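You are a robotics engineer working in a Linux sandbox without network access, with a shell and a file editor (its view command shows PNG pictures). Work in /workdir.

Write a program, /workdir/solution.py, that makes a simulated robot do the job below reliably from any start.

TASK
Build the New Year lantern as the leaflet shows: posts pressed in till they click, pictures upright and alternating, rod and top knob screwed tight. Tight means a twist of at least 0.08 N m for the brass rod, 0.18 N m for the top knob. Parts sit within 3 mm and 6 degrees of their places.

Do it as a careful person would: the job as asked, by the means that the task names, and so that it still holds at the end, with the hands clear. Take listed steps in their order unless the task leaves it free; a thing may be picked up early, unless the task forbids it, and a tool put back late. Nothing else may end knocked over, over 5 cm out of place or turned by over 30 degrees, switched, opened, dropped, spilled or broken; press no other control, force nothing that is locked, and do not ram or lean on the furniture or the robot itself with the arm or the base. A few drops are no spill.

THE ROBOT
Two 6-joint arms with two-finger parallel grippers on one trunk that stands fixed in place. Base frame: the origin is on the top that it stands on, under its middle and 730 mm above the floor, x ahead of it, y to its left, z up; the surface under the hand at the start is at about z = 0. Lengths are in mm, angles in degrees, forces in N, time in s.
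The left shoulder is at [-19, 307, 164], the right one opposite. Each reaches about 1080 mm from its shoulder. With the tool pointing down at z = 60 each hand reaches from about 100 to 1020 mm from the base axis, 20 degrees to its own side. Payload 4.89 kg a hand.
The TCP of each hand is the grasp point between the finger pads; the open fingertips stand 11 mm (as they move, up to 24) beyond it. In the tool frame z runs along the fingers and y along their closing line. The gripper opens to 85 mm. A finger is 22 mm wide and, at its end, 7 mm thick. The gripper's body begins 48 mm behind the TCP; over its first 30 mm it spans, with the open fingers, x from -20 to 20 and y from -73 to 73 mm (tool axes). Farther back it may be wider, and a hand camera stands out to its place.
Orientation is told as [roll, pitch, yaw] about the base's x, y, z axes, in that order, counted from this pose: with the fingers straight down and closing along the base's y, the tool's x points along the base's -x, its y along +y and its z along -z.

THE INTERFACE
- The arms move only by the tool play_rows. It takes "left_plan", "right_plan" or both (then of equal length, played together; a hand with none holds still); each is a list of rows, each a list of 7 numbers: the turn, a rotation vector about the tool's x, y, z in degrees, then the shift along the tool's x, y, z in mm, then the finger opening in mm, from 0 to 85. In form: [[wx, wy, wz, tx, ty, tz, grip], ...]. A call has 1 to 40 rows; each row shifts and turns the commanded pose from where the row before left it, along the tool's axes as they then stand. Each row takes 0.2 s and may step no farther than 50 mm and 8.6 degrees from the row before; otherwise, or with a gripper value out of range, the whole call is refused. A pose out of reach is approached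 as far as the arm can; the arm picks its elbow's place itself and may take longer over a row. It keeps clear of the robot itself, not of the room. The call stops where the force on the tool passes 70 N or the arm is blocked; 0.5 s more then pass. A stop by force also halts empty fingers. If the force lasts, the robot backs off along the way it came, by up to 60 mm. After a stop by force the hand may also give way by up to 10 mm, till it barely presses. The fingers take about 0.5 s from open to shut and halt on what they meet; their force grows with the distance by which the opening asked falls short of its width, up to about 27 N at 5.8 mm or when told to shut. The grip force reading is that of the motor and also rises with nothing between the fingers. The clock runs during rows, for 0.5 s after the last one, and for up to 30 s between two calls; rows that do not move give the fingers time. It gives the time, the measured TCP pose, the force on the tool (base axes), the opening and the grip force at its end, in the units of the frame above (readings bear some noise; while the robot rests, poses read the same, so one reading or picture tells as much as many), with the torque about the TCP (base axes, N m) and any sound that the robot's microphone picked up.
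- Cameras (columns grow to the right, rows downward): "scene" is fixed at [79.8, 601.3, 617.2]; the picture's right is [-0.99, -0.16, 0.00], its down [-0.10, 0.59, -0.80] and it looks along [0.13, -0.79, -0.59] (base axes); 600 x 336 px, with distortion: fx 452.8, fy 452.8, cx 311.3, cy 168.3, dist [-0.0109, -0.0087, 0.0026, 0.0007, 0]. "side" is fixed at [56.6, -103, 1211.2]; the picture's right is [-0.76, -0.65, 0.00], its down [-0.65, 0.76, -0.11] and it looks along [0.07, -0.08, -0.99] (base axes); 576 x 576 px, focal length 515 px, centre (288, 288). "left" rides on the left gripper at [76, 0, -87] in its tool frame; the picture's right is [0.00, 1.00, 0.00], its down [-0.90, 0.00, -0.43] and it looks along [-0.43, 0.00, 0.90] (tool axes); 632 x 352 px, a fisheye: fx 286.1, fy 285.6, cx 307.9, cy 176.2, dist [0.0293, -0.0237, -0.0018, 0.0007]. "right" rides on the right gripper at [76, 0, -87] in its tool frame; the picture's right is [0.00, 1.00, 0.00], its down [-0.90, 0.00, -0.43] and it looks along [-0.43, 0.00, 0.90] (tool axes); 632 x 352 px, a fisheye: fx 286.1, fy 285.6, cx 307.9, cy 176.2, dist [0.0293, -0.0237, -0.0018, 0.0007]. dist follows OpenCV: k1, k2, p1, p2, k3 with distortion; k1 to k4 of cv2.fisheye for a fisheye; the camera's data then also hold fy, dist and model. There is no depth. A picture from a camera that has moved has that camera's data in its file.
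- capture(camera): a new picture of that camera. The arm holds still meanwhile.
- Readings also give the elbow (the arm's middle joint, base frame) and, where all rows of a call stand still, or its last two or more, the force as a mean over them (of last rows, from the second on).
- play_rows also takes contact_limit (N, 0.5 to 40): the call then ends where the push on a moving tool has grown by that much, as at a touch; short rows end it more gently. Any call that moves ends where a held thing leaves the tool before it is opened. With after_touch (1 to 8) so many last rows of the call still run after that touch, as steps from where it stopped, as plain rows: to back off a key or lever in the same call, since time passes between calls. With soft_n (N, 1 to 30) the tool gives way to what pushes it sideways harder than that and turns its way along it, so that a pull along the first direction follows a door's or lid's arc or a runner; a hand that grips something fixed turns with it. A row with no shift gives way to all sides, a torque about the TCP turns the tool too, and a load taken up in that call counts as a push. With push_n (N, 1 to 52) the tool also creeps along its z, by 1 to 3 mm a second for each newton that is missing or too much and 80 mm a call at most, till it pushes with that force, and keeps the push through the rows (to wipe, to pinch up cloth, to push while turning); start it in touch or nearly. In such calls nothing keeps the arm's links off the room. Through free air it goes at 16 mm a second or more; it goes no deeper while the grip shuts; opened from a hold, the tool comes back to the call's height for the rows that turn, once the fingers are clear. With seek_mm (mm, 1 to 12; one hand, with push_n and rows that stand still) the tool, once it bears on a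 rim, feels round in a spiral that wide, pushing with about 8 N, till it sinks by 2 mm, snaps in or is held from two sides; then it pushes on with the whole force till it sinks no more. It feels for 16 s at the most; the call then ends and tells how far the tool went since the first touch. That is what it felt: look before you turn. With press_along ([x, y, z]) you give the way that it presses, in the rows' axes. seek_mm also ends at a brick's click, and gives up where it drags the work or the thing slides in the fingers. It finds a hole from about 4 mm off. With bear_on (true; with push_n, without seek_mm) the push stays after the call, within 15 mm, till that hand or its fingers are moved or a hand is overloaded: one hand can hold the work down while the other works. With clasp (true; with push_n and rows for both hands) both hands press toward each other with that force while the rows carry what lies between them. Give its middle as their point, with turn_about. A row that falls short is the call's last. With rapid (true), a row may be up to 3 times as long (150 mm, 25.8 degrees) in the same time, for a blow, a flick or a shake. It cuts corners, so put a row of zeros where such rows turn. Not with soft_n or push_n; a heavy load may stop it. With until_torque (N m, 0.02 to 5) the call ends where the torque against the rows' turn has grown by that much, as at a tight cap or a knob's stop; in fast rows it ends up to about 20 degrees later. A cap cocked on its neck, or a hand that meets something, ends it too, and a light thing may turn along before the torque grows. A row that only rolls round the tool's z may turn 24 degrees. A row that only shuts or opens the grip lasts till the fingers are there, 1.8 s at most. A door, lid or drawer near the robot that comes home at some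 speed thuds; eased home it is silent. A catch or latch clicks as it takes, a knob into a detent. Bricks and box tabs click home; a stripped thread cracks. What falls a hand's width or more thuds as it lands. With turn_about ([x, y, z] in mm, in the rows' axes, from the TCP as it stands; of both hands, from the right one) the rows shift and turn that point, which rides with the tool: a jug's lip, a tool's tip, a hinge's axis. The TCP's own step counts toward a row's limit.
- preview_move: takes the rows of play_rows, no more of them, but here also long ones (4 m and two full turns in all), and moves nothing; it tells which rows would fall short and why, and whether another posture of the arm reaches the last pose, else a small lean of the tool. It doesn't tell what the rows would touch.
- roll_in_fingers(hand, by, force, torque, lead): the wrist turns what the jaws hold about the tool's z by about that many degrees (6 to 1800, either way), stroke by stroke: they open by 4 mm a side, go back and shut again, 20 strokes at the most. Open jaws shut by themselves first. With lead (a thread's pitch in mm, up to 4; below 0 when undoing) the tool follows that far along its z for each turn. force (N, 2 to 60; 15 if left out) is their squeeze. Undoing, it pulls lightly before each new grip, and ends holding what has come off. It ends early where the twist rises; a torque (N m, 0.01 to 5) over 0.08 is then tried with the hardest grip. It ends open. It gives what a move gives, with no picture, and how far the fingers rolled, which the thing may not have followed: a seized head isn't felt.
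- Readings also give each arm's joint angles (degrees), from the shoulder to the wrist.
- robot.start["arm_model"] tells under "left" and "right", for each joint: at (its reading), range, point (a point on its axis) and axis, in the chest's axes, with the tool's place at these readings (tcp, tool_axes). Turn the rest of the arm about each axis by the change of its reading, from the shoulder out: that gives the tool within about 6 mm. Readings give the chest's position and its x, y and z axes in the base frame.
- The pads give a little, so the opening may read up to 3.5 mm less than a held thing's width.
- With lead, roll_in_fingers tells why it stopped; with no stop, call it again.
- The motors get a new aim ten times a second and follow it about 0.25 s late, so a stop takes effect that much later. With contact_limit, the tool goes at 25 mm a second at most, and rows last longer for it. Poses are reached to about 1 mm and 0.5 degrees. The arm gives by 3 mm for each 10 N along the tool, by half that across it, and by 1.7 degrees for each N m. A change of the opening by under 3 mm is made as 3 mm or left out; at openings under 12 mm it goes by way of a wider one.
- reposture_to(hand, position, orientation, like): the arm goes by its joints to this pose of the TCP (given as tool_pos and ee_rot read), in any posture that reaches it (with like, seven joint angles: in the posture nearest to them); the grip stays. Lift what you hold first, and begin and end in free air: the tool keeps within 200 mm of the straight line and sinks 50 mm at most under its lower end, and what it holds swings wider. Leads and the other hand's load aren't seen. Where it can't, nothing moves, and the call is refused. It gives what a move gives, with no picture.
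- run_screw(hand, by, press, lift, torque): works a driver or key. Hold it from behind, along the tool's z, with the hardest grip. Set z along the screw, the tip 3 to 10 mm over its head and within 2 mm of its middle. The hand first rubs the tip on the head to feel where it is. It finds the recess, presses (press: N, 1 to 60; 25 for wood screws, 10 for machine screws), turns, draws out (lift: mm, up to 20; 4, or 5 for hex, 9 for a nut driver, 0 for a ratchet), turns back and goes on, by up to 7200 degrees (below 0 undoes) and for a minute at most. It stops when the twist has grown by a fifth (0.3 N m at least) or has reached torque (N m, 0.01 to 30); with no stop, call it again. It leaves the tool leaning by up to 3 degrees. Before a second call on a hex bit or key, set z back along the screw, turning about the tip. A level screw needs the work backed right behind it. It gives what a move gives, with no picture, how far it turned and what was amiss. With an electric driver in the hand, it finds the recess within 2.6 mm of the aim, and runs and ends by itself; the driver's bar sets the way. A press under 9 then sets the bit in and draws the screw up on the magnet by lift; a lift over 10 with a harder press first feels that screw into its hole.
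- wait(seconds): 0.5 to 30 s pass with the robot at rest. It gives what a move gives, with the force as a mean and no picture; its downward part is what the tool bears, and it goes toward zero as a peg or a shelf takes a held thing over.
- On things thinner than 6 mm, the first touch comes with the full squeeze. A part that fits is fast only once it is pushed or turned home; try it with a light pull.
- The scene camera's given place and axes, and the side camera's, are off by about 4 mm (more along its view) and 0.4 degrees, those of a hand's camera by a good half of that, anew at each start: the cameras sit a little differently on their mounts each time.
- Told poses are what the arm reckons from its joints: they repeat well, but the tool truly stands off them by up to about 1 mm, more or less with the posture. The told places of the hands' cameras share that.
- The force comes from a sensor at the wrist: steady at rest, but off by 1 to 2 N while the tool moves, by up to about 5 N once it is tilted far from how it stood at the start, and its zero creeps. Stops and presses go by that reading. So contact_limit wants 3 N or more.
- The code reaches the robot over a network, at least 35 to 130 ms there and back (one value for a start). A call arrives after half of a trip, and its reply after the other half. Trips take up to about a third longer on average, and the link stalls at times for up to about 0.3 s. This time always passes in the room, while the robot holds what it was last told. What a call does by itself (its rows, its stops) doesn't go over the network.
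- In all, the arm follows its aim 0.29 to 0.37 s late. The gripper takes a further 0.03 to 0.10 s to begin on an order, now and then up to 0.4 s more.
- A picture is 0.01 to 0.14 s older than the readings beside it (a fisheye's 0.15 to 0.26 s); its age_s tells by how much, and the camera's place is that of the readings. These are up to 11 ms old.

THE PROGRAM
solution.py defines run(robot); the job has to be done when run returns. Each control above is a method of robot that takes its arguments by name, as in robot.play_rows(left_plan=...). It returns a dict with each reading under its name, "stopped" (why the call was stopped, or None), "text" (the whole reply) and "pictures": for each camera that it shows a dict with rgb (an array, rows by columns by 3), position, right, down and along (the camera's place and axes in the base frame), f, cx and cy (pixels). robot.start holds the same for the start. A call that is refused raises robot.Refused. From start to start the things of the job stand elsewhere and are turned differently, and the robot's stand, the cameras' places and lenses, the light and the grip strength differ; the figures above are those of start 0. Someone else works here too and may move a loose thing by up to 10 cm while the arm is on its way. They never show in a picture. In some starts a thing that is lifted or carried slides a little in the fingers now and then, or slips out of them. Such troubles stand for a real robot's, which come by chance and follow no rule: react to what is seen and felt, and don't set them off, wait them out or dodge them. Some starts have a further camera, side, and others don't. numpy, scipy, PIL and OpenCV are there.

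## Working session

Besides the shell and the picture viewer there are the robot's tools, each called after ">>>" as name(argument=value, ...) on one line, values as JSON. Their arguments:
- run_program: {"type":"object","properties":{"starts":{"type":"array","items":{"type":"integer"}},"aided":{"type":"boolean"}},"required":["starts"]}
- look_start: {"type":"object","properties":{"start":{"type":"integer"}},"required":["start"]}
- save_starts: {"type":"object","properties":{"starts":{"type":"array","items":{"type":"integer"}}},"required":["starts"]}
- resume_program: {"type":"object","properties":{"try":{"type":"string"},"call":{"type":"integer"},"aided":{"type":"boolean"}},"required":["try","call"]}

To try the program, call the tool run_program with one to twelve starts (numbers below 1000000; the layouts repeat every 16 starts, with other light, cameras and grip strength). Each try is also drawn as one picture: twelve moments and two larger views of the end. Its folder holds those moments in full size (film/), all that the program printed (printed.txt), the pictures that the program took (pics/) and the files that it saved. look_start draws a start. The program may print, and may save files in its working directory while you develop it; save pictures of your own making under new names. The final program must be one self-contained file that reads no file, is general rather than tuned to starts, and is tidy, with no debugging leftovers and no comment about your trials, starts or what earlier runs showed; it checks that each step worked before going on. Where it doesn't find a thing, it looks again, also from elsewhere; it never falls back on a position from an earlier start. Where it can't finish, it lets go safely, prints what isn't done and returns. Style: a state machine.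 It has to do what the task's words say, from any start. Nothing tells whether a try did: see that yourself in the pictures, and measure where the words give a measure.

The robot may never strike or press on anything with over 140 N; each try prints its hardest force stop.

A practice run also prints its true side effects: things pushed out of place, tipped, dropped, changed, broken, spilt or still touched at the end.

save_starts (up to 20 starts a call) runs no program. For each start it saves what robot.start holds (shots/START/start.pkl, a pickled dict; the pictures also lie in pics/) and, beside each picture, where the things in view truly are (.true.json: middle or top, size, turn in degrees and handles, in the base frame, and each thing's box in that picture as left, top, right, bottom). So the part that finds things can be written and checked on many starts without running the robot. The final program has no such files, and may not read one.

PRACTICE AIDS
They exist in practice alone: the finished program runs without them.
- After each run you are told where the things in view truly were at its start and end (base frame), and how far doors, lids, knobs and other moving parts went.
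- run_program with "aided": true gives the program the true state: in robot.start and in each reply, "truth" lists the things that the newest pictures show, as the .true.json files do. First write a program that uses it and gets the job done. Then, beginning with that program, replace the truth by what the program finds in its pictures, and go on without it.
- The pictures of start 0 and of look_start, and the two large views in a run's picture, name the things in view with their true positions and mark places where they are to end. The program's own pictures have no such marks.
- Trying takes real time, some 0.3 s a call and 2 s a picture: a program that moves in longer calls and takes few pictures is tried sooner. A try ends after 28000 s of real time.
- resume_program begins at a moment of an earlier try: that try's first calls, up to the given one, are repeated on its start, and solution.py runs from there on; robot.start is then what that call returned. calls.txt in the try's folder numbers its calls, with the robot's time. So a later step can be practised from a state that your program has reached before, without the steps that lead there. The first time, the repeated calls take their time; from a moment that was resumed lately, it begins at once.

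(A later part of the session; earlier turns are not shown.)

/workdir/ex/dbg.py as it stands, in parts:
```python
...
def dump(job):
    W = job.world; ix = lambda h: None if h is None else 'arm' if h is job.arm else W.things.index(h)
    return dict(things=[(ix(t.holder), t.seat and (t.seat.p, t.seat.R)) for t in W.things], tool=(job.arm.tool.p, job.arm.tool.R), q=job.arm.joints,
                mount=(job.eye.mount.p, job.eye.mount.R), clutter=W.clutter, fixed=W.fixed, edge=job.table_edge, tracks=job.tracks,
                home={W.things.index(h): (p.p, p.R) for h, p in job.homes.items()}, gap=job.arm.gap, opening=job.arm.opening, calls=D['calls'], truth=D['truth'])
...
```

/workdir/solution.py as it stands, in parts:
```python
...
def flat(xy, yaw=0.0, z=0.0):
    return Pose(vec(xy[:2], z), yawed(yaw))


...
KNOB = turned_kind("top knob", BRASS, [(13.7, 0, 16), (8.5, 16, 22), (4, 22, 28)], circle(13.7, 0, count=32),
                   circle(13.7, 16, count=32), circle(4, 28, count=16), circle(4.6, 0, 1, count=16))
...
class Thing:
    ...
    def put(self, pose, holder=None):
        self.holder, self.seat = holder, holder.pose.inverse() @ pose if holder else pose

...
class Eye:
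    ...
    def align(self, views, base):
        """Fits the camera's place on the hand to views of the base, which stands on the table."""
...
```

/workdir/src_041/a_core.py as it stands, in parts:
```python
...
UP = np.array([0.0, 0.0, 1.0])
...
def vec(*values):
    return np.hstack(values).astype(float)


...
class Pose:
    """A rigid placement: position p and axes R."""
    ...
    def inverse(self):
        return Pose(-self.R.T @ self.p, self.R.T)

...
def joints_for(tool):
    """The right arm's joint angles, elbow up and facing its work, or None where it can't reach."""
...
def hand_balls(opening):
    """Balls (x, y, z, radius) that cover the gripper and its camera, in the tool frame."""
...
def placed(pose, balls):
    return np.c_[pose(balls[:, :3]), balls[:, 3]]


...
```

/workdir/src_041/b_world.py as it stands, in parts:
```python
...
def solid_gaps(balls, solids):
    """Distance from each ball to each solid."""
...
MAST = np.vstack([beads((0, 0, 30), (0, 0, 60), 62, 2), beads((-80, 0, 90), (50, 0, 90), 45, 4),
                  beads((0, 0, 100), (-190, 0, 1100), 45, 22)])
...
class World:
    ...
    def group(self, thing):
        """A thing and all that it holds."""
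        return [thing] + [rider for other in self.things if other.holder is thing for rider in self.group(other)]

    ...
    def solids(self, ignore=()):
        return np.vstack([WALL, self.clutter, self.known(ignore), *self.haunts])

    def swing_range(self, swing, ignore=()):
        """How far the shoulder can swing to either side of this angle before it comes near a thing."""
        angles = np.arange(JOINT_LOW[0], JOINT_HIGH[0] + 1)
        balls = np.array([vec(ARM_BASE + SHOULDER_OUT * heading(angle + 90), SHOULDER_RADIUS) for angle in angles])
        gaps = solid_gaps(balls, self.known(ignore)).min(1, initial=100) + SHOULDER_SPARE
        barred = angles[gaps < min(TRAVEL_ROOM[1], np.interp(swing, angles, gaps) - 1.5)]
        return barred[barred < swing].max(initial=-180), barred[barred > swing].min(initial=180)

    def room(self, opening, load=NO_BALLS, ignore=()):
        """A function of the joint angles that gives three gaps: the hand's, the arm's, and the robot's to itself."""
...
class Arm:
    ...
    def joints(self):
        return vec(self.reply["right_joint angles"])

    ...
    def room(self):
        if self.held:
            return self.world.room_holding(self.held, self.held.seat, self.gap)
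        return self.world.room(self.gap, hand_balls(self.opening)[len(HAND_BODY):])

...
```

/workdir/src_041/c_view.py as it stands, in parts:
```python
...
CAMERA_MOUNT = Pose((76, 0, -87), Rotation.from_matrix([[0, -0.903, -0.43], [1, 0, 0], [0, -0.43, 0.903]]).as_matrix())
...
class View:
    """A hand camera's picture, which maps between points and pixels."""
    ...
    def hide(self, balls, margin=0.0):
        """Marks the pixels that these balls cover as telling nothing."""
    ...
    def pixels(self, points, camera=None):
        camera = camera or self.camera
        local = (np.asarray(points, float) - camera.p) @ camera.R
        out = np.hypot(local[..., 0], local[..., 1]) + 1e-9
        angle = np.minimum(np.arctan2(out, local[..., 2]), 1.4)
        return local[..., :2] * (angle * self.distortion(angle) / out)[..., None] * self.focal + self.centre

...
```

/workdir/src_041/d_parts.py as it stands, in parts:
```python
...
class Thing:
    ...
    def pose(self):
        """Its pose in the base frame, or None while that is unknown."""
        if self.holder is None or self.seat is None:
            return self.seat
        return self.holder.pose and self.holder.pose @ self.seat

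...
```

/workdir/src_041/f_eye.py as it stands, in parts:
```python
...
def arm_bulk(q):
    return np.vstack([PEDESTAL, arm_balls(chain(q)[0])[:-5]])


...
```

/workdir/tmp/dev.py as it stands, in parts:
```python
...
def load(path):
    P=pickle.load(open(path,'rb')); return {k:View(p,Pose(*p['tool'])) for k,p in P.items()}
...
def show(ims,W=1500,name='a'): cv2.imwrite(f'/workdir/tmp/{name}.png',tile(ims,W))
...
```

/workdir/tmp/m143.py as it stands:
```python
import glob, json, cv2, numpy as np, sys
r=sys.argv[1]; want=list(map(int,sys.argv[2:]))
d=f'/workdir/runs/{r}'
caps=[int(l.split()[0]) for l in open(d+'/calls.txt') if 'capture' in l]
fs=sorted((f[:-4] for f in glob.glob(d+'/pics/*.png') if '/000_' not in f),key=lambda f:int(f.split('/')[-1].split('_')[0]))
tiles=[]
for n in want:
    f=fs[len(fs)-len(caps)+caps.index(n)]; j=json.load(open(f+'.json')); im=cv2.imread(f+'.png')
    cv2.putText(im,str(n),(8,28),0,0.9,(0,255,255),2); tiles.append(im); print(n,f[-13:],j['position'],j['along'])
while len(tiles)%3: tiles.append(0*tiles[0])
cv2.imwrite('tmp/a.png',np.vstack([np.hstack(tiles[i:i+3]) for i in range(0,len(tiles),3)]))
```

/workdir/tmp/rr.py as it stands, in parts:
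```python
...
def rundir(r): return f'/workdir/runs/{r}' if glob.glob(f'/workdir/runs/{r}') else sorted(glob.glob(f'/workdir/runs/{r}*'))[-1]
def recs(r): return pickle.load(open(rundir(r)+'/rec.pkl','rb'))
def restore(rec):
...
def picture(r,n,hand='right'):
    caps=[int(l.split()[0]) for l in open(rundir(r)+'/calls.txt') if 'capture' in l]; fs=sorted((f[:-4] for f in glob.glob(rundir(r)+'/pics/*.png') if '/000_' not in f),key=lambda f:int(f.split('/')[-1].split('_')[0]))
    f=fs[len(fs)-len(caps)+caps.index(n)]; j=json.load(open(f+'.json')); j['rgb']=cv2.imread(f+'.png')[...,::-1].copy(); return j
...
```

```bash
cd /workdir; cat tmp/dev.py | head -40; sed -n 80,120p ex/dbg.py; python - <<'E'
import pickle,glob,numpy as np, json
for r in sorted(glob.glob('runs/04[012]_start*')):
    f=sorted(glob.glob(r+'/pics/*_right.json'))[-1]
    print(r[-12:], int(r[-3:])%16, json.load(open(f))['position'])
E
grep -l "cand top knob" runs/*/log.txt; grep -h "cand top knob" runs/04*/log.txt | head -40
```

```text
import pickle,sys
import glob
for f in sorted(glob.glob('/workdir/src/[a-z]_*.py')): exec(compile(open(f).read(),f,'exec'))
def load(path):
    P=pickle.load(open(path,'rb')); return {k:View(p,Pose(*p['tool'])) for k,p in P.items()}
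def plane_img(v,c,ex,ey,xr,yr,res,grid=10,gam=0.7,label=''):
    gx=np.arange(xr[0],xr[1],res); gy=np.arange(yr[1],yr[0],-res)
    Q=vec(c)+gx[None,:,None]*ex+gy[:,None,None]*ey; uv=v.pixels(Q).astype(np.float32)
    im=cv2.remap(v.rgb,uv[...,0],uv[...,1],cv2.INTER_CUBIC)[...,::-1]; im=(255*(im/255.)**gam).astype(np.uint8).copy()
    if grid:
      for x in range(int(math.ceil(xr[0]/grid))*grid,xr[1],grid):
        for y in range(int(math.ceil(yr[0]/grid))*grid,yr[1],grid):
            cv2.circle(im,(int(round((x-xr[0])/res)),int(round((yr[1]-y)/res))),1 if x==0 or y==0 else 0,(255,255,0),-1)
    cv2.putText(im,label,(3,14),0,0.5,(255,255,255)); return im
def profile(v,xy,xr,zr,res,**k):
    d=unit(vec(xy[:2],0)-vec(v.camera.p[:2],0)); return plane_img(v,vec(xy[:2],0),np.cross(d,UP),UP,xr,zr,res,**k)
def top(v,xy,z,h,res,**k): return plane_img(v,vec(xy[:2],z),vec(0,-1,0),vec(1,0,0),(-h,h),(-h,h),res,**k)
def tile(ims,W=1500):
    rows=[[]]
    for i in ims:
        if sum(j.shape[1] for j in rows[-1])+i.shape[1]>W: rows.append([])
        rows[-1].append(i)
    out=[]
    for r in rows:
        H=max(i.shape[0] for i in r); r=np.hstack([np.pad(i,((0,H-i.shape[0]),(0,0),(0,0))) for i in r]); out.append(r)
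    W=max(r.shape[1] for r in out)
    return np.vstack([np.pad(r,((0,0),(0,W-r.shape[1]),(0,0))) for r in out])
def show(ims,W=1500,name='a'): cv2.imwrite(f'/workdir/tmp/{name}.png',tile(ims,W))
def draw(v,shape,pose,scale=3,pad=25,gam=.6,label=''):
    o=moved(pose,shape(pose.inverse()(v.camera.p))); px=v.pixels(o[:,:3]); ok=v.shows(px)
    H,W=v.rgb.shape[:2]
    lo=np.clip(px.min(0)-pad,0,[W-20,H-20]).astype(int); hi=np.clip(px.max(0)+pad,lo+20,[W,H]).astype(int)
    im=cv2.resize(v.rgb[lo[1]:hi[1],lo[0]:hi[0],::-1],None,fx=scale,fy=scale,interpolation=cv2.INTER_CUBIC); im=(255*(im/255.)**gam).astype(np.uint8)
    for p,k in zip(px,ok): cv2.circle(im,tuple(np.round((p-lo+.5)*scale-.5).astype(int).tolist()),1 if scale>2 else 0,(0,255,0) if k else (255,0,255),-1)
    cv2.putText(im,label,(3,14),0,0.5,(255,255,255)); return im
_run = run
def run(robot):
    D['plan'] = SABOTAGE.get(int(os.getcwd().split('start')[-1]), {})
    try: _run(Spy(robot))
    except Exception: traceback.print_exc(file=sys.stdout)
    finally: pickle.dump(REC, open('rec.pkl', 'wb'))
040_start109 13 [460.9, -301.6, 460.6]
040_start111 15 [434.2, -295.3, 461.6]
040_start112 0 [469.9, -416.5, 460.8]
040_start113 1 [455.2, -229.8, 460.3]
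040_start114 2 [333.0, -320.3, 460.7]
040_start115 3 [258.8, -419.6, 460.2]
040_start116 4 [232.1, -312.9, 460.9]
040_start117 5 [438.7, -358.9, 460.2]
040_start118 6 [458.3, -262.8, 460.5]
040_start119 7 [523.0, -361.0, 459.6]
040_start120 8 [326.0, -329.8, 390.0]
040_start121 9 [256.7, -171.2, 460.6]
041_start122 10 [304.5, -510.9, 460.0]
041_start123 11 [488.5, -388.9, 460.8]
041_start124 12 [241.3, -136.9, 132.8]
041_start125 13 [457.7, -282.1, 461.7]
041_start126 14 [228.7, -161.8, 103.9]
041_start127 15 [433.3, -292.3, 460.8]
041_start128 0 [502.2, -388.2, 461.0]
041_start129 1 [447.0, -188.3, 461.9]
041_start130 2 [332.3, -316.5, 460.7]
041_start131 3 [285.9, -251.5, 460.3]
041_start132 4 [246.2, -253.1, 460.9]
041_start133 5 [435.3, -362.9, 461.4]
042_start134 6 [402.3, -261.6, 460.4]
042_start135 7 [508.8, -369.2, 459.4]
042_start136 8 [380.1, -156.1, 460.5]
042_start137 9 [234.5, -215.6, 460.6]
042_start138 10 [327.2, -522.6, 462.0]
042_start139 11 [320.0, -391.2, 460.7]
042_start140 12 [244.0, -129.8, 132.7]
042_start141 13 [457.4, -301.2, 460.2]
042_start142 14 [229.5, -170.7, 103.7]
042_start143 15 [446.2, -312.7, 461.6]
042_start144 0 [426.7, -525.8, 460.1]
042_start145 1 [387.8, -192.9, 460.6]
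runs/036_start37/log.txt
runs/036_start38/log.txt
runs/038_start47/log.txt
runs/038_start49/log.txt
runs/040_start109/log.txt
runs/040_start116/log.txt
runs/040_start117/log.txt
runs/041_start132/log.txt
runs/041_start133/log.txt
[424 1285s]   cand top knob 0.93 q 0.48 tone 0.76 at [ 104.2 -614.5   13.7] z [0.6 0.8 0. ] 
[424 1285s]   cand top knob 0.84 q 0.43 tone 0.72 at [ 103.8 -615.3   13.7] z [-0.6 -0.8  0. ] 
[424 1285s]   cand top knob 0.77 q 0.47 tone 0.79 at [ 106.8 -612.9    4.2] z [0.8 0.6 0.2] 
[430 1297s]   cand top knob 0.93 q 0.38 tone 0.82 at [ 104.1 -614.1   13.7] z [0.6 0.8 0. ] 
[430 1297s]   cand top knob 0.87 q 0.38 tone 0.78 at [ 102.6 -613.6   13.7] z [-1.   0.1  0. ] 
[430 1297s]   cand top knob 0.87 q 0.37 tone 0.78 at [ 104.  -614.7   13.7] z [-0.7 -0.7  0. ] 
[440 1322s]   cand top knob 1.25 q 0.88 tone 0.66 at [ 104.3 -614.6   14. ] z [0. 0. 1.] 
[440 1322s]   cand top knob 0.66 q 0.69 tone 0.9 at [ 102.6 -615.2    2.2] z [-0.2 -0.1 -1. ] 
[440 1322s]   cand top knob 0.33 q 0.32 tone 0.51 at [ 118.  -619.8   20.6] z [-0.4 -0.   0.9] 
[446 1337s]   cand top knob 1.59 q 0.87 tone 0.99 at [ 104.5 -613.9   14. ] z [0. 0. 1.] 
[446 1337s]   cand top knob 0.94 q 0.39 tone 0.85 at [ 104.  -614.3   13.7] z [0.6 0.8 0. ] 
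[446 1337s]   cand top knob 0.84 q 0.33 tone 0.8 at [ 103.9 -614.9   13.7] z [-0.6 -0.8  0. ] 
[482 1404s]   cand top knob 0.33 q 0.70 tone 0.11 at [ 247.5 -165.3   13.7] z [0.9 0.3 0. ] 
[482 1404s]   cand top knob 0.32 q 0.69 tone 0.0 at [ 243.3 -215.    13.7] z [0.1 1.  0. ] 
[482 1404s]   cand top knob 0.20 q 0.63 tone 0.05 at [ 250.4 -215.9   13.7] z [ 0.1 -1.   0. ] 
[488 1419s]   cand top knob -0.05 q 0.79 tone None at [ 204.5 -209.2   13.7] z [1.  0.2 0. ] 
[488 1419s]   cand top knob -0.11 q 0.44 tone 0.0 at [ 239.5 -214.3   21.5] z [-0.2  1.   0.1] 
[488 1419s]   cand top knob -0.59 q 0.50 tone None at [ 219.3 -214.7   17.9] z [0.6 0.1 0.8] 
[498 1440s]   cand top knob 1.00 q 0.47 tone 0.8 at [ 196.2 -458.7   13.7] z [-0.3  1.   0. ] 
[498 1440s]   cand top knob 0.91 q 0.49 tone 0.7 at [ 196.6 -461.2   13.7] z [ 0.1 -1.   0. ] 
[498 1440s]   cand top knob 0.85 q 0.47 tone 0.67 at [ 197.6 -461.5   13.7] z [ 0.2 -1.   0. ] 
[506 1469s]   cand top knob 1.04 q 0.41 tone 0.92 at [ 195.2 -458.7   13.7] z [-0.4  0.9  0. ] 
[506 1469s]   cand top knob 1.04 q 0.40 tone 0.92 at [ 195.1 -458.6   13.7] z [-0.6  0.8  0. ] 
[506 1469s]   cand top knob 0.93 q 0.34 tone 0.87 at [ 199.7 -456.7   13.7] z [ 0.7 -0.7  0. ] 
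[383 1182s]   cand top knob 1.07 q 0.50 tone 0.85 at [193.8 313.   13.7] z [ 0.7 -0.8  0. ] 
[383 1182s]   cand top knob 1.06 q 0.74 tone 0.63 at [  68.4 -784.7   14. ] z [0. 0. 1.] 
[383 1182s]   cand top knob 0.89 q 0.83 tone 0.57 at [  70.  -784.5   18.4] z [0.1 0.  1. ] 
[391 1214s]   cand top knob 0.26 q 0.23 tone 0.59 at [204.3 291.1  14. ] z [0. 0. 1.] 
[391 1214s]   cand top knob 0.23 q 0.33 tone 0.72 at [198.8 299.3  23.5] z [ 0.4 -0.7  0.6] 
[391 1214s]   cand top knob 0.11 q 0.19 tone 0.43 at [189.7 303.8  13.7] z [ 0.4 -0.9  0. ] 
[398 1246s]   cand top knob 1.58 q 0.86 tone 0.99 at [  69.  -785.7   14. ] z [0. 0. 1.] 
[398 1246s]   cand top knob 0.90 q 0.35 tone 0.83 at [  69.4 -785.4   13.7] z [-0.9 -0.4  0. ] 
[398 1246s]   cand top knob 0.82 q 0.29 tone 0.81 at [  69.6 -785.2   13.7] z [0.9 0.4 0. ] 
[439 1291s]   cand top knob 1.15 q 0.73 tone 0.72 at [ 143.3 -805.8   13.7] z [-1.   0.2  0. ] 
[439 1291s]   cand top knob 1.14 q 0.72 tone 0.72 at [ 143.3 -805.8   13.7] z [-1.   0.2  0. ] 
[439 1291s]   cand top knob 0.82 q 0.67 tone 0.47 at [ 155.  -808.6   13.7] z [ 1.  -0.2  0. ] 
[445 1303s]   cand top knob 1.22 q 0.71 tone 0.81 at [ 143.1 -805.7   13.7] z [-1.   0.2  0. ] 
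[445 1303s]   cand top knob 1.22 q 0.70 tone 0.81 at [ 143.1 -805.7   13.7] z [-1.   0.2  0. ] 
[445 1303s]   cand top knob 0.87 q 0.68 tone 0.52 at [ 154.7 -808.3   13.7] z [ 1.  -0.2  0. ] 
[405 1248s]   cand top knob 0.82 q 0.73 tone 0.6 at [  66.6 -788.1    8.2] z [0. 0. 1.] 
```

```bash
cd /workdir; cat > tmp/k143.py <<'E'
exec(open('/workdir/tmp/rr.py').read())
R='042_start143'
CAPS=[int(l.split()[0]) for l in open(rundir(R)+'/calls.txt') if 'capture' in l]
def rawview(n,mount=CAMERA_MOUNT,gap=48,r=R):
    p=picture(r,n); cam=Pose(p['position'],Rotation.from_matrix(np.array([p['right'],p['down'],p['along']]).T).as_matrix())
    tool=cam@CAMERA_MOUNT.inverse(); v=View(p,tool,gap,mount); q=joints_for(tool)
    v.hide(np.vstack([MAST]+([arm_bulk(q)] if q is not None else []))); return v
E
cat > tmp/t80.py <<'E'
exec(open('/workdir/tmp/k143.py').read())
for n in CAPS[:45]:
    p=picture(R,n); a=vec(p['along']); c=vec(p['position']); print(n, c, (c+a*(25-c[2])/a[2]).round())
E
python tmp/t80.py | tail -34; cat > tmp/t81.py <<'E'
exec(open('/workdir/tmp/rr.py').read())
for r in ('041_start124','041_start126'):
    job=restore(recs(r)[-1]); arm=job.arm
    print(r, arm.tool.p, arm.tool.R[:,2].round(2), arm.joints, job.base.pose.p, 'room', arm.room()(arm.joints), 'swing', job.world.swing_range(arm.joints[0]))
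    print(' hand-lantern gap', solid_gaps(placed(arm.tool,hand_balls(arm.gap)), np.vstack([t.solids() for t in job.world.group(job.base)])).min())
    for z in (40,80,150,250): 
        q=joints_for(arm.tool+z*UP); print('  up',z, q if q is None else q.round(), arm.room()(q))
    for z in (40,80,150,250): 
        q=joints_for(arm.tool-z*arm.tool.R[:,2]); print('  back',z, q if q is None else q.round(), arm.room()(q))
E
python tmp/t81.py
```

```text
26 [160.8  -9.9 590. ] [ 81. -29.  25.]
28 [ 194.  -310.4  316.8] [ 138. -315.   25.]
35 [ 176.2 -120.7  306.7] [ 126. -123.   25.]
37 [ 321.8 -478.5  196.3] [ 404. -471.   25.]
39 [ 392.8 -600.6  300.6] [ 404. -470.   25.]
42 [ 421.9 -475.9  214. ] [ 404. -471.   25.]
44 [ 437.5 -396.7  197.1] [ 403. -471.   25.]
46 [ 356.3 -573.   223.6] [ 404. -471.   25.]
48 [ 315.6 -345.4  153.1] [ 404. -471.   25.]
50 [ 411.6 -376.2  231.9] [ 405. -470.   25.]
52 [ 398.  -546.5  197.2] [ 405. -465.   25.]
54 [ 275.3 -477.   299.2] [ 406. -465.   25.]
56 [ 400.5 -448.4  214.3] [ 405. -465.   25.]
58 [ 478.3 -431.4  196.5] [ 404. -465.   25.]
60 [ 325.2 -545.7  223.1] [ 404. -466.   25.]
62 [ 493.2 -591.2  152.5] [ 405. -466.   25.]
64 [ 413.1 -370.6  232.2] [ 404. -465.   25.]
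66 [ 392.2 -628.8  342.1] [ 405. -477.   25.]
68 [ 343.1 -438.1  372.9] [ 404. -464.   25.]
70 [ 520.5 -350.2  342.9] [ 414. -456.   25.]
72 [ 429.5 -428.4  283.6] [ 343. -515.   25.]
74 [ 293.3 -496.1  306.2] [ 341. -517.   25.]
76 [ 330.6 -643.4  283.6] [ 340. -521.   25.]
78 [ 404.3 -475.5  194.2] [ 338. -520.   25.]
88 [ 352.5 -448.8  194.5] [ 424. -484.   25.]
90 [ 347.2 -446.3  196.3] [ 421. -481.   25.]
92 [ 453.7 -355.4  300.2] [ 421. -482.   25.]
94 [ 438.3 -483.1  214. ] [ 420. -481.   25.]
97 [ 426.2 -561.7  196.5] [ 421. -480.   25.]
99 [ 451.2 -373.2  223.3] [ 421. -480.   25.]
101 [ 293.9 -568.2  152.5] [ 422. -481.   25.]
103 [ 428.  -575.7  233. ] [ 421. -481.   25.]
105 [  80.9 -701.5  289.6] [ 190. -764.   25.]
111 [ 352.7 -448.   300.3] [ 471. -506.   25.]
041_start124 [ 234.1 -241.    86.7] [-0.04 -0.42 -0.91] [ 33.3 -13.    0.  141.5 112.4 109.3 130.8] [ 392.79755689 -274.19811168    0.        ] room [  7.22054455 132.59598578  80.        ] swing (np.float64(-180.0), np.float64(180.0))
 hand-lantern gap 7.4089716827930765
  up 40 [ 33. -18.   0. 137. 104. 109. 131.] [  8.04780615 158.37248304  80.        ]
  up 80 [ 33. -21.   0. 133.  96. 109. 131.] [ 17.34907945 166.91818707  80.        ]
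  up 150 [ 33. -24.   0. 124.  84. 109. 131.] [ 60.         166.91818707  80.        ]
  up 250 [ 33. -25.   0. 110.  69. 109. 131.] [ 60.         166.91818707  80.        ]
  back 40 [ 36. -15.   0. 136. 104. 109. 133.] [ 13.03525957 149.57476032  80.        ]
  back 80 [ 38. -15.   0. 130.  97. 108. 135.] [ 30.19481236 169.18988474  80.        ]
  back 150 [ 41. -14.   0. 119.  86. 107. 139.] [ 60.         170.89763982  80.        ]
  back 250 [ 45. -10.   0. 103.  73. 106. 143.] [ 60.         171.18219799  80.        ]
041_start126 [ 234.5 -274.1   86.7] [ 0.04 -0.64 -0.76] [ 38.3  -7.8   0.  141.2 107.7 121.8 132.5] [ 396.36625675 -288.68999856    0.        ] room [  6.56995922 122.1152184   80.        ] swing (np.float64(-180.0), np.float64(180.0))
 hand-lantern gap 6.852384824552015
  up 40 [ 38. -13.   0. 138.  99. 122. 133.] [  2.21242785 146.99309348  80.        ]
  up 80 [ 38. -17.   0. 133.  91. 122. 133.] [ 22.4686507  150.39141057  80.        ]
  up 150 [ 38. -21.   0. 125.  78. 122. 133.] [ 60.         150.39141057  80.        ]
  up 250 [ 38. -23.   0. 111.  63. 122. 133.] [ 60.         150.39141057  80.        ]
  back 40 [ 42.  -8.   0. 135.  99. 120. 136.] [ 15.39020485 139.54771374  80.        ]
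  back 80 [ 45.  -8.   0. 129.  92. 119. 140.] [ 29.34738304 150.39141057  80.        ]
  back 150 [ 50.  -5.   0. 118.  81. 116. 144.] [ 60.         150.39141057  80.        ]
  back 250 [ 55.   0.   0. 100.  67. 113. 149.] [ 60.         150.39141057  80.        ]
```

```bash
cd /workdir; cp -r src src_042; cp solution.py tmp/solution_042.py; cat >> tmp/k143.py <<'E'
def job143():
    job=restore(recs('041_start127')[-1]); W=job.world
    job.base.put(flat((417,-479),-90)); job.rack.put(None); job.stand.put(None)
    knob=job.loose[KNOB]; knob.put(None); job.eye.mount=CAMERA_MOUNT
    import os
    if os.path.exists('/workdir/tmp/mount143.pkl'):
        m,b=pickle.load(open('/workdir/tmp/mount143.pkl','rb')); job.eye.mount=Pose(*m); job.base.put(Pose(*b))
    else:
        riders=[(t,t.holder,t.seat) for t in W.group(job.base)[1:]]
        for t,_,_ in riders: t.put(None)
        job.eye.align([rawview(n,gap=85) for n in (90,92,94,97,99,101,103)],job.base)
        for t,h,s in riders: t.holder,t.seat=h,s
        pickle.dump(((job.eye.mount.p,job.eye.mount.R),(job.base.pose.p,job.base.pose.R)),open('/workdir/tmp/mount143.pkl','wb'))
    return job,knob
E
cat > tmp/t82.py <<'E'
exec(open('/workdir/tmp/k143.py').read())
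job,knob=job143(); print(job.eye.mount.p, job.base.pose.p, job.base.pose.yaw)
for n in CAPS:
    if n>430:
        p=picture(R,n); a=vec(p['along']); c=vec(p['position']); print(n, c.round(), (c+a*(14-c[2])/a[2]).round(), end=' | ')
E
python tmp/t82.py; python tmp/m143.py 042_start143 622 627 629 637 649 655 660 662 668 672 745 750 752 758 762 >/dev/null
```

```text
[ 76.27826356   1.33673736 -88.63240483] [ 420.46921662 -481.32980963    0.        ] -86.7477942922919
432 [ -64. -798.  167.] [   9. -798.   14.] | 440 [-146. -789.  342.] [  11. -790.   14.] | 442 [  42. -726.  373.] [  18. -787.   14.] | 444 [ 141. -895.  343.] [  22. -794.   14.] | 446 [ 126. -882.  206.] [  57. -823.   14.] | 448 [  70. -787.  223.] [  56. -822.   14.] | 450 [ -35. -822.  206.] [  57. -822.   14.] | 452 [ 222. -791.  500.] [ 319. -746.   14.] | 454 [ 148. -660.  498.] [ 478. -699.   14.] | 456 [  190. -1094.   501.] [  233. -1174.    14.] | 458 [ 474. -726.  595.] [ 280. -860.   14.] | 460 [ 355. -560.  628.] [ 216. -816.   14.] | 462 [  -4. -752.  206.] [  57. -822.   14.] | 464 [  38. -855.  223.] [  57. -820.   14.] | 466 [ 147. -834.  207.] [  56. -821.   14.] | 468 [  155. -1114.   206.] [   64. -1100.    14.] | 470 [   57. -1062.   223.] [   64. -1100.    14.] | 472 [  -15. -1148.   206.] [   63. -1100.    14.] | 475 [466. 102. 516.] [560. 207.  14.] | 477 [162. -10. 590.] [ 81. -28.  14.] | 479 [ 596. -149.  502.] [ 301. -273.   14.] | 481 [ 31.  -2. 525.] [236.  75.  14.] | 483 [ 360. -154.  556.] [392. -41.  14.] | 485 [   1. -747.  206.] [  58. -819.   14.] | 487 [  36. -853.  222.] [  56. -820.   14.] | 489 [ 146. -840.  206.] [  57. -820.   14.] | 491 [  159. -1111.   206.] [   69. -1091.    14.] | 493 [   65. -1053.   224.] [   69. -1091.    14.] | 495 [  -12. -1133.   206.]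 [   70. -1091.    14.] | 498 [ 599. -150.  501.] [ 305. -272.   14.] | 500 [ 222. -792.  499.] [ 316. -747.   14.] | 502 [379.  20. 497.] [95. 25. 14.] | 505 [ 431. -767.  572.] [ 387. -761.   14.] | 507 [ 360. -154.  555.] [394. -43.  14.] | 509 [  -1. -749.  206.] [  54. -821.   14.] | 511 [  33. -854.  224.] [  54. -821.   14.] | 513 [ 144. -842.  206.] [  54. -821.   14.] | 515 [   8. -882.  167.] [  54. -824.   14.] | 521 [ 352. -444.  343.] [ 488. -520.   14.] | 525 [ 349. -448.  344.] [ 484. -528.   14.] | 588 [ 255. -479.  342.] [ 413. -480.   14.] | 590 [ 442. -416.  374.] [ 419. -479.   14.] | 592 [ 499. -622.  343.] [ 421. -484.   14.] | 594 [ 362. -371.  226.] [ 352. -354.   14.] | 596 [ 302. -363.  287.] [ 352. -355.   14.] | 598 [ 369. -264.  206.] [ 352. -354.   14.] | 604 [ 370. -147.  341.] [ 373. -306.   14.] | 606 [ 310. -336.  372.] [ 372. -311.   14.] | 608 [ 481. -434.  343.] [ 379. -317.   14.] | 610 [ 432. -386.  206.] [ 372. -317.   14.] | 612 [ 336. -331.  224.] [ 372. -318.   14.] | 614 [ 369. -226.  206.] [ 371. -318.   14.] | 616 [ 293. -313.  168.] [ 366. -317.   14.] | 622 [ 436. -221.  148.] [ 404. -275.   14.] | 627 [ 440. -209.  181.] [ 400. -278.   14.] | 629 [ 479. -189.   90.] [ 350. -355.   14.] | 637 [ 492. -143.  343.] [ 407. -273.   14.] | 639 [ 337. -265.  373.] [ 402. -279.   14.] | 641 [ 425. -442.  343.] [ 404. -285.   14.] | 643 [ 364. -377.  206.] [ 353. -286.   14.] | 645 [ 315. -277.  223.] [ 354. -286.   14.] | 647 [ 402. -209.  206.] [ 352. -286.   14.] | 649 [ 258. -198.   90.] [ 415. -344.   14.] | 655 [ 395. -258.  176.] [ 367. -308.   14.] | 660 [ 393. -265.  201.] [ 360. -319.   14.] | 662 [ 336. -339.  167.] [ 381. -281.   14.] | 668 [ 351. -441.  344.] [ 488. -521.   14.] | 672 [ 354. -435.  343.] [ 491. -514.   14.]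 | 745 [ 392. -335.  145.] [ 453. -319.   14.] | 750 [ 392. -335.  168.] [ 463. -316.   14.] | 752 [ 394. -324.  168.] [ 466. -313.   14.] | 758 [ 352. -444.  343.] [ 490. -523.   14.] | 762 [ 355. -437.  344.] [ 491. -515.   14.] | 817 [ 255. -482.  342.] [ 411. -481.   14.] | 819 [ 441. -418.  373.] [ 417. -479.   14.] | 821 [ 499. -623.  343.] [ 420. -487.   14.] | 823 [ 527. -618.  341.] [ 499. -462.   14.] | 825 [ 435. -475.  371.] [ 499. -462.   14.] | 827 [ 504. -430.  375.] [ 499. -464.   14.] | 829 [ 214. -527.  301.] [ 211. -555.   14.] | 831 [ 173. -554.  299.] [ 226. -544.   14.] | 833 [ 272. -650.  341.] [ 193. -517.   14.] | 835 [ 426. -682.  593.] [ 403. -744.   14.] | 837 [316. -59. 466.] [ 280. -458.   14.] | 839 [ 461. -395.  512.] [ 325. -687.   14.] | 841 [ 533. -346.  588.] [ 382. -628.   14.] | 843 [ 530. -273.  605.] [ 532. -694.   14.] | 845 [ 189. -528.  282.] [ 121. -525.   14.] | 847 [ 160. -659.  252.] [ 119. -525.   14.] | 849 [ 321. -373.  129.] [ 120. -524.   14.] | 851 [ 123. -684.   74.] [ 122. -515.   14.] | 856 [ 116. -688.  343.] [ 122. -532.   14.] | 858 [ 314. -532.  328.] [ 130. -525.   14.] | 860 [ 100. -497.  378.] [ 121. -524.   14.] | 862 [ 155. -568.  220.] [ 123. -525.   14.] | 864 [ 326. -460.  190.] [ 123. -524.   14.] | 866 [ 118. -677.  163.] [ 123. -525.   14.] | 869 [175. -67. 132.] [ 188. -210.   14.] | 876 [ 186. -164.  133.] [ 198. -308.   14.] | 878 [ 186. -164.  133.] [ 198. -308.   14.] | 885 [ 188. -180.  134.] [ 200. -324.   14.] | 887 [ 446. -313.  462.] [ 409. -520.   14.] | 
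```

View /workdir/tmp/a.png

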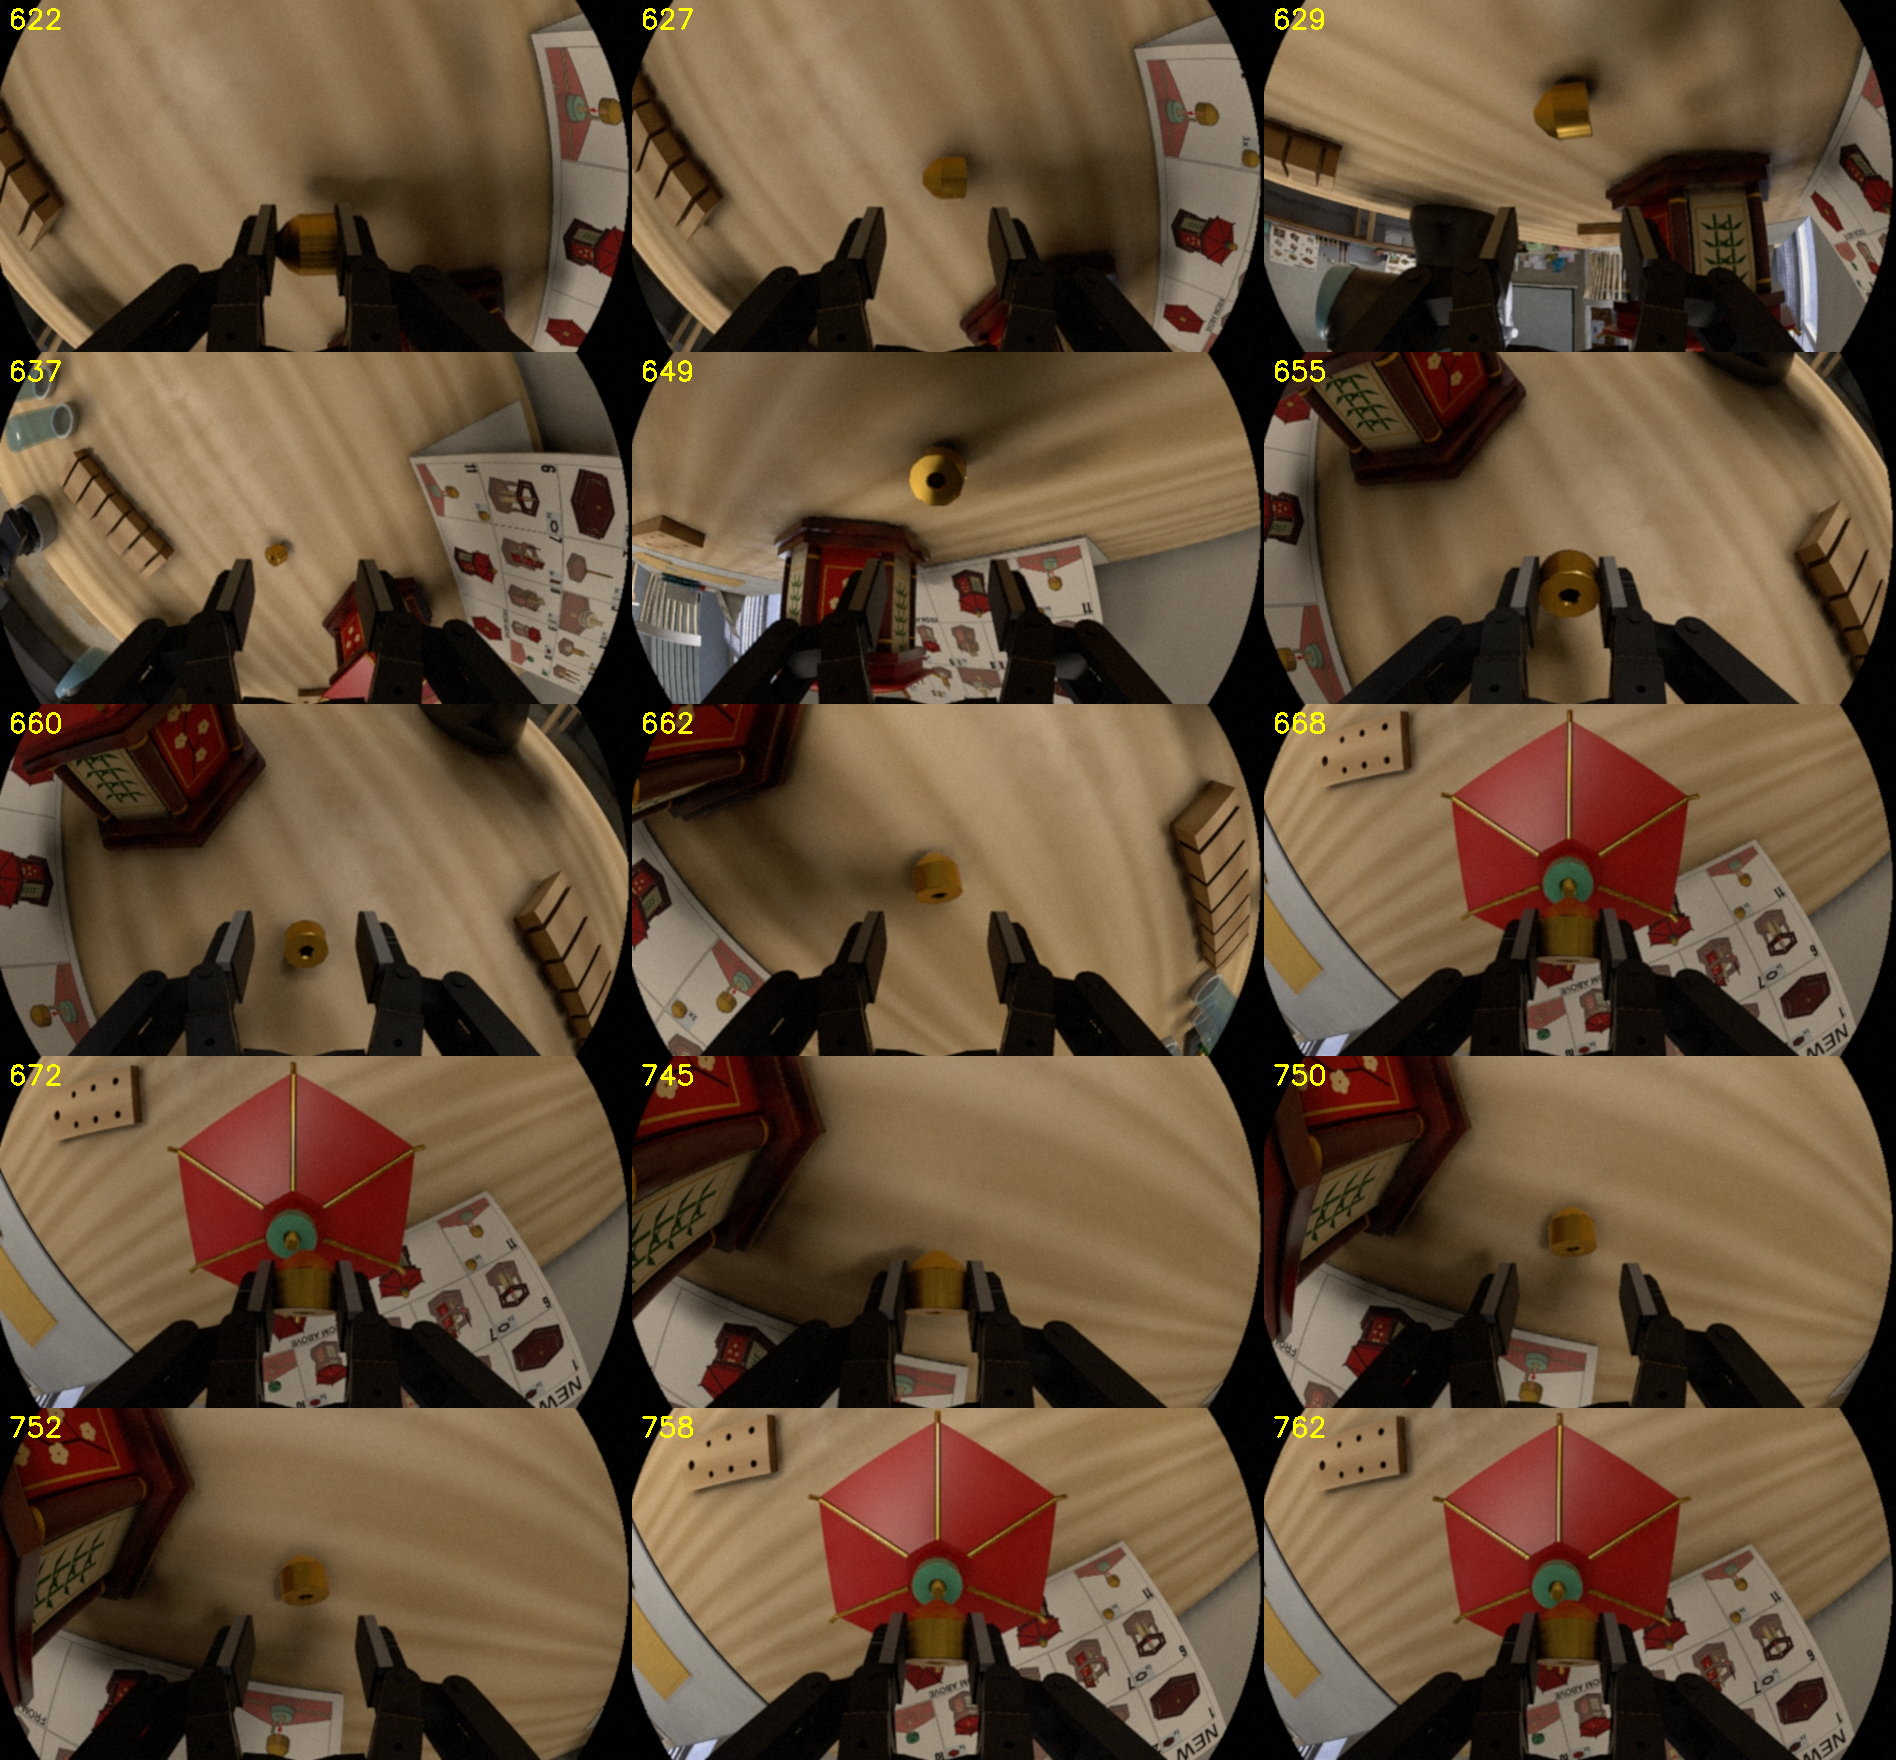

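```bash
cd /workdir; cat > tmp/t83.py <<'E'
exec(open('/workdir/tmp/k143.py').read())
job,knob=job143(); M=job.eye.mount
SETS={'a':((509,511,513,515),(54,-821)),'b':((594,596,598),(352,-354)),'c':((610,612,614,616),(371,-318)),'d':((627,629),(402,-278)),'e':((643,645,647,649),(353,-286)),'f':((660,662),(370,-295)),'g':((750,752),(463,-315)),'h':((845,847,849,851),(120,-524)),'i':((862,864,866),(123,-524))}
ims=[]
for k,(ns,c) in SETS.items():
    for n in ns:
        v=rawview(n,M); u=v.pixels(vec(c,14)); 
        x,y=u.astype(int); h=36
        im=np.pad(v.rgb[...,::-1],((h,h),(h,h),(0,0)))[y:y+2*h,x:x+2*h]
        im=cv2.resize(im,None,fx=3.2,fy=3.2,interpolation=cv2.INTER_CUBIC); im=(255*(im/255.)**.7).astype(np.uint8); cv2.putText(im,f'{k}{n}',(3,14),0,0.5,(255,255,255)); ims.append(im)
show(ims,1650)
E
python tmp/t83.py; grep -n "def flanks" -A8 src/c_view.py; grep -n "flanks" src/*.py
```

```text
129:def flanks(eye, radius, low, high, centre=(0, 0), lighter=0, spacing=4.0):
130-    """The two lines along which an upright cylinder's side turns away from the eye."""
131-    towards = vec(eye[:2], 0) - vec(centre[:2], 0)
132-    spread = math.degrees(math.acos(min(1.0, radius / (norm(towards) + 1e-9))))
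133-    outs = [heading(bearing(towards) + s * spread) for s in (-1, 1)]
134-    return np.vstack([segment(vec(centre[:2], low) + radius * out, vec(centre[:2], high) + radius * out, out,
135-                              lighter, spacing) for out in outs])
136-
137-
src/c_view.py:129:def flanks(eye, radius, low, high, centre=(0, 0), lighter=0, spacing=4.0):
src/d_parts.py:92:        outline = np.vstack([self.edges] + [flanks(eye, *step) for step in self.turned])
```

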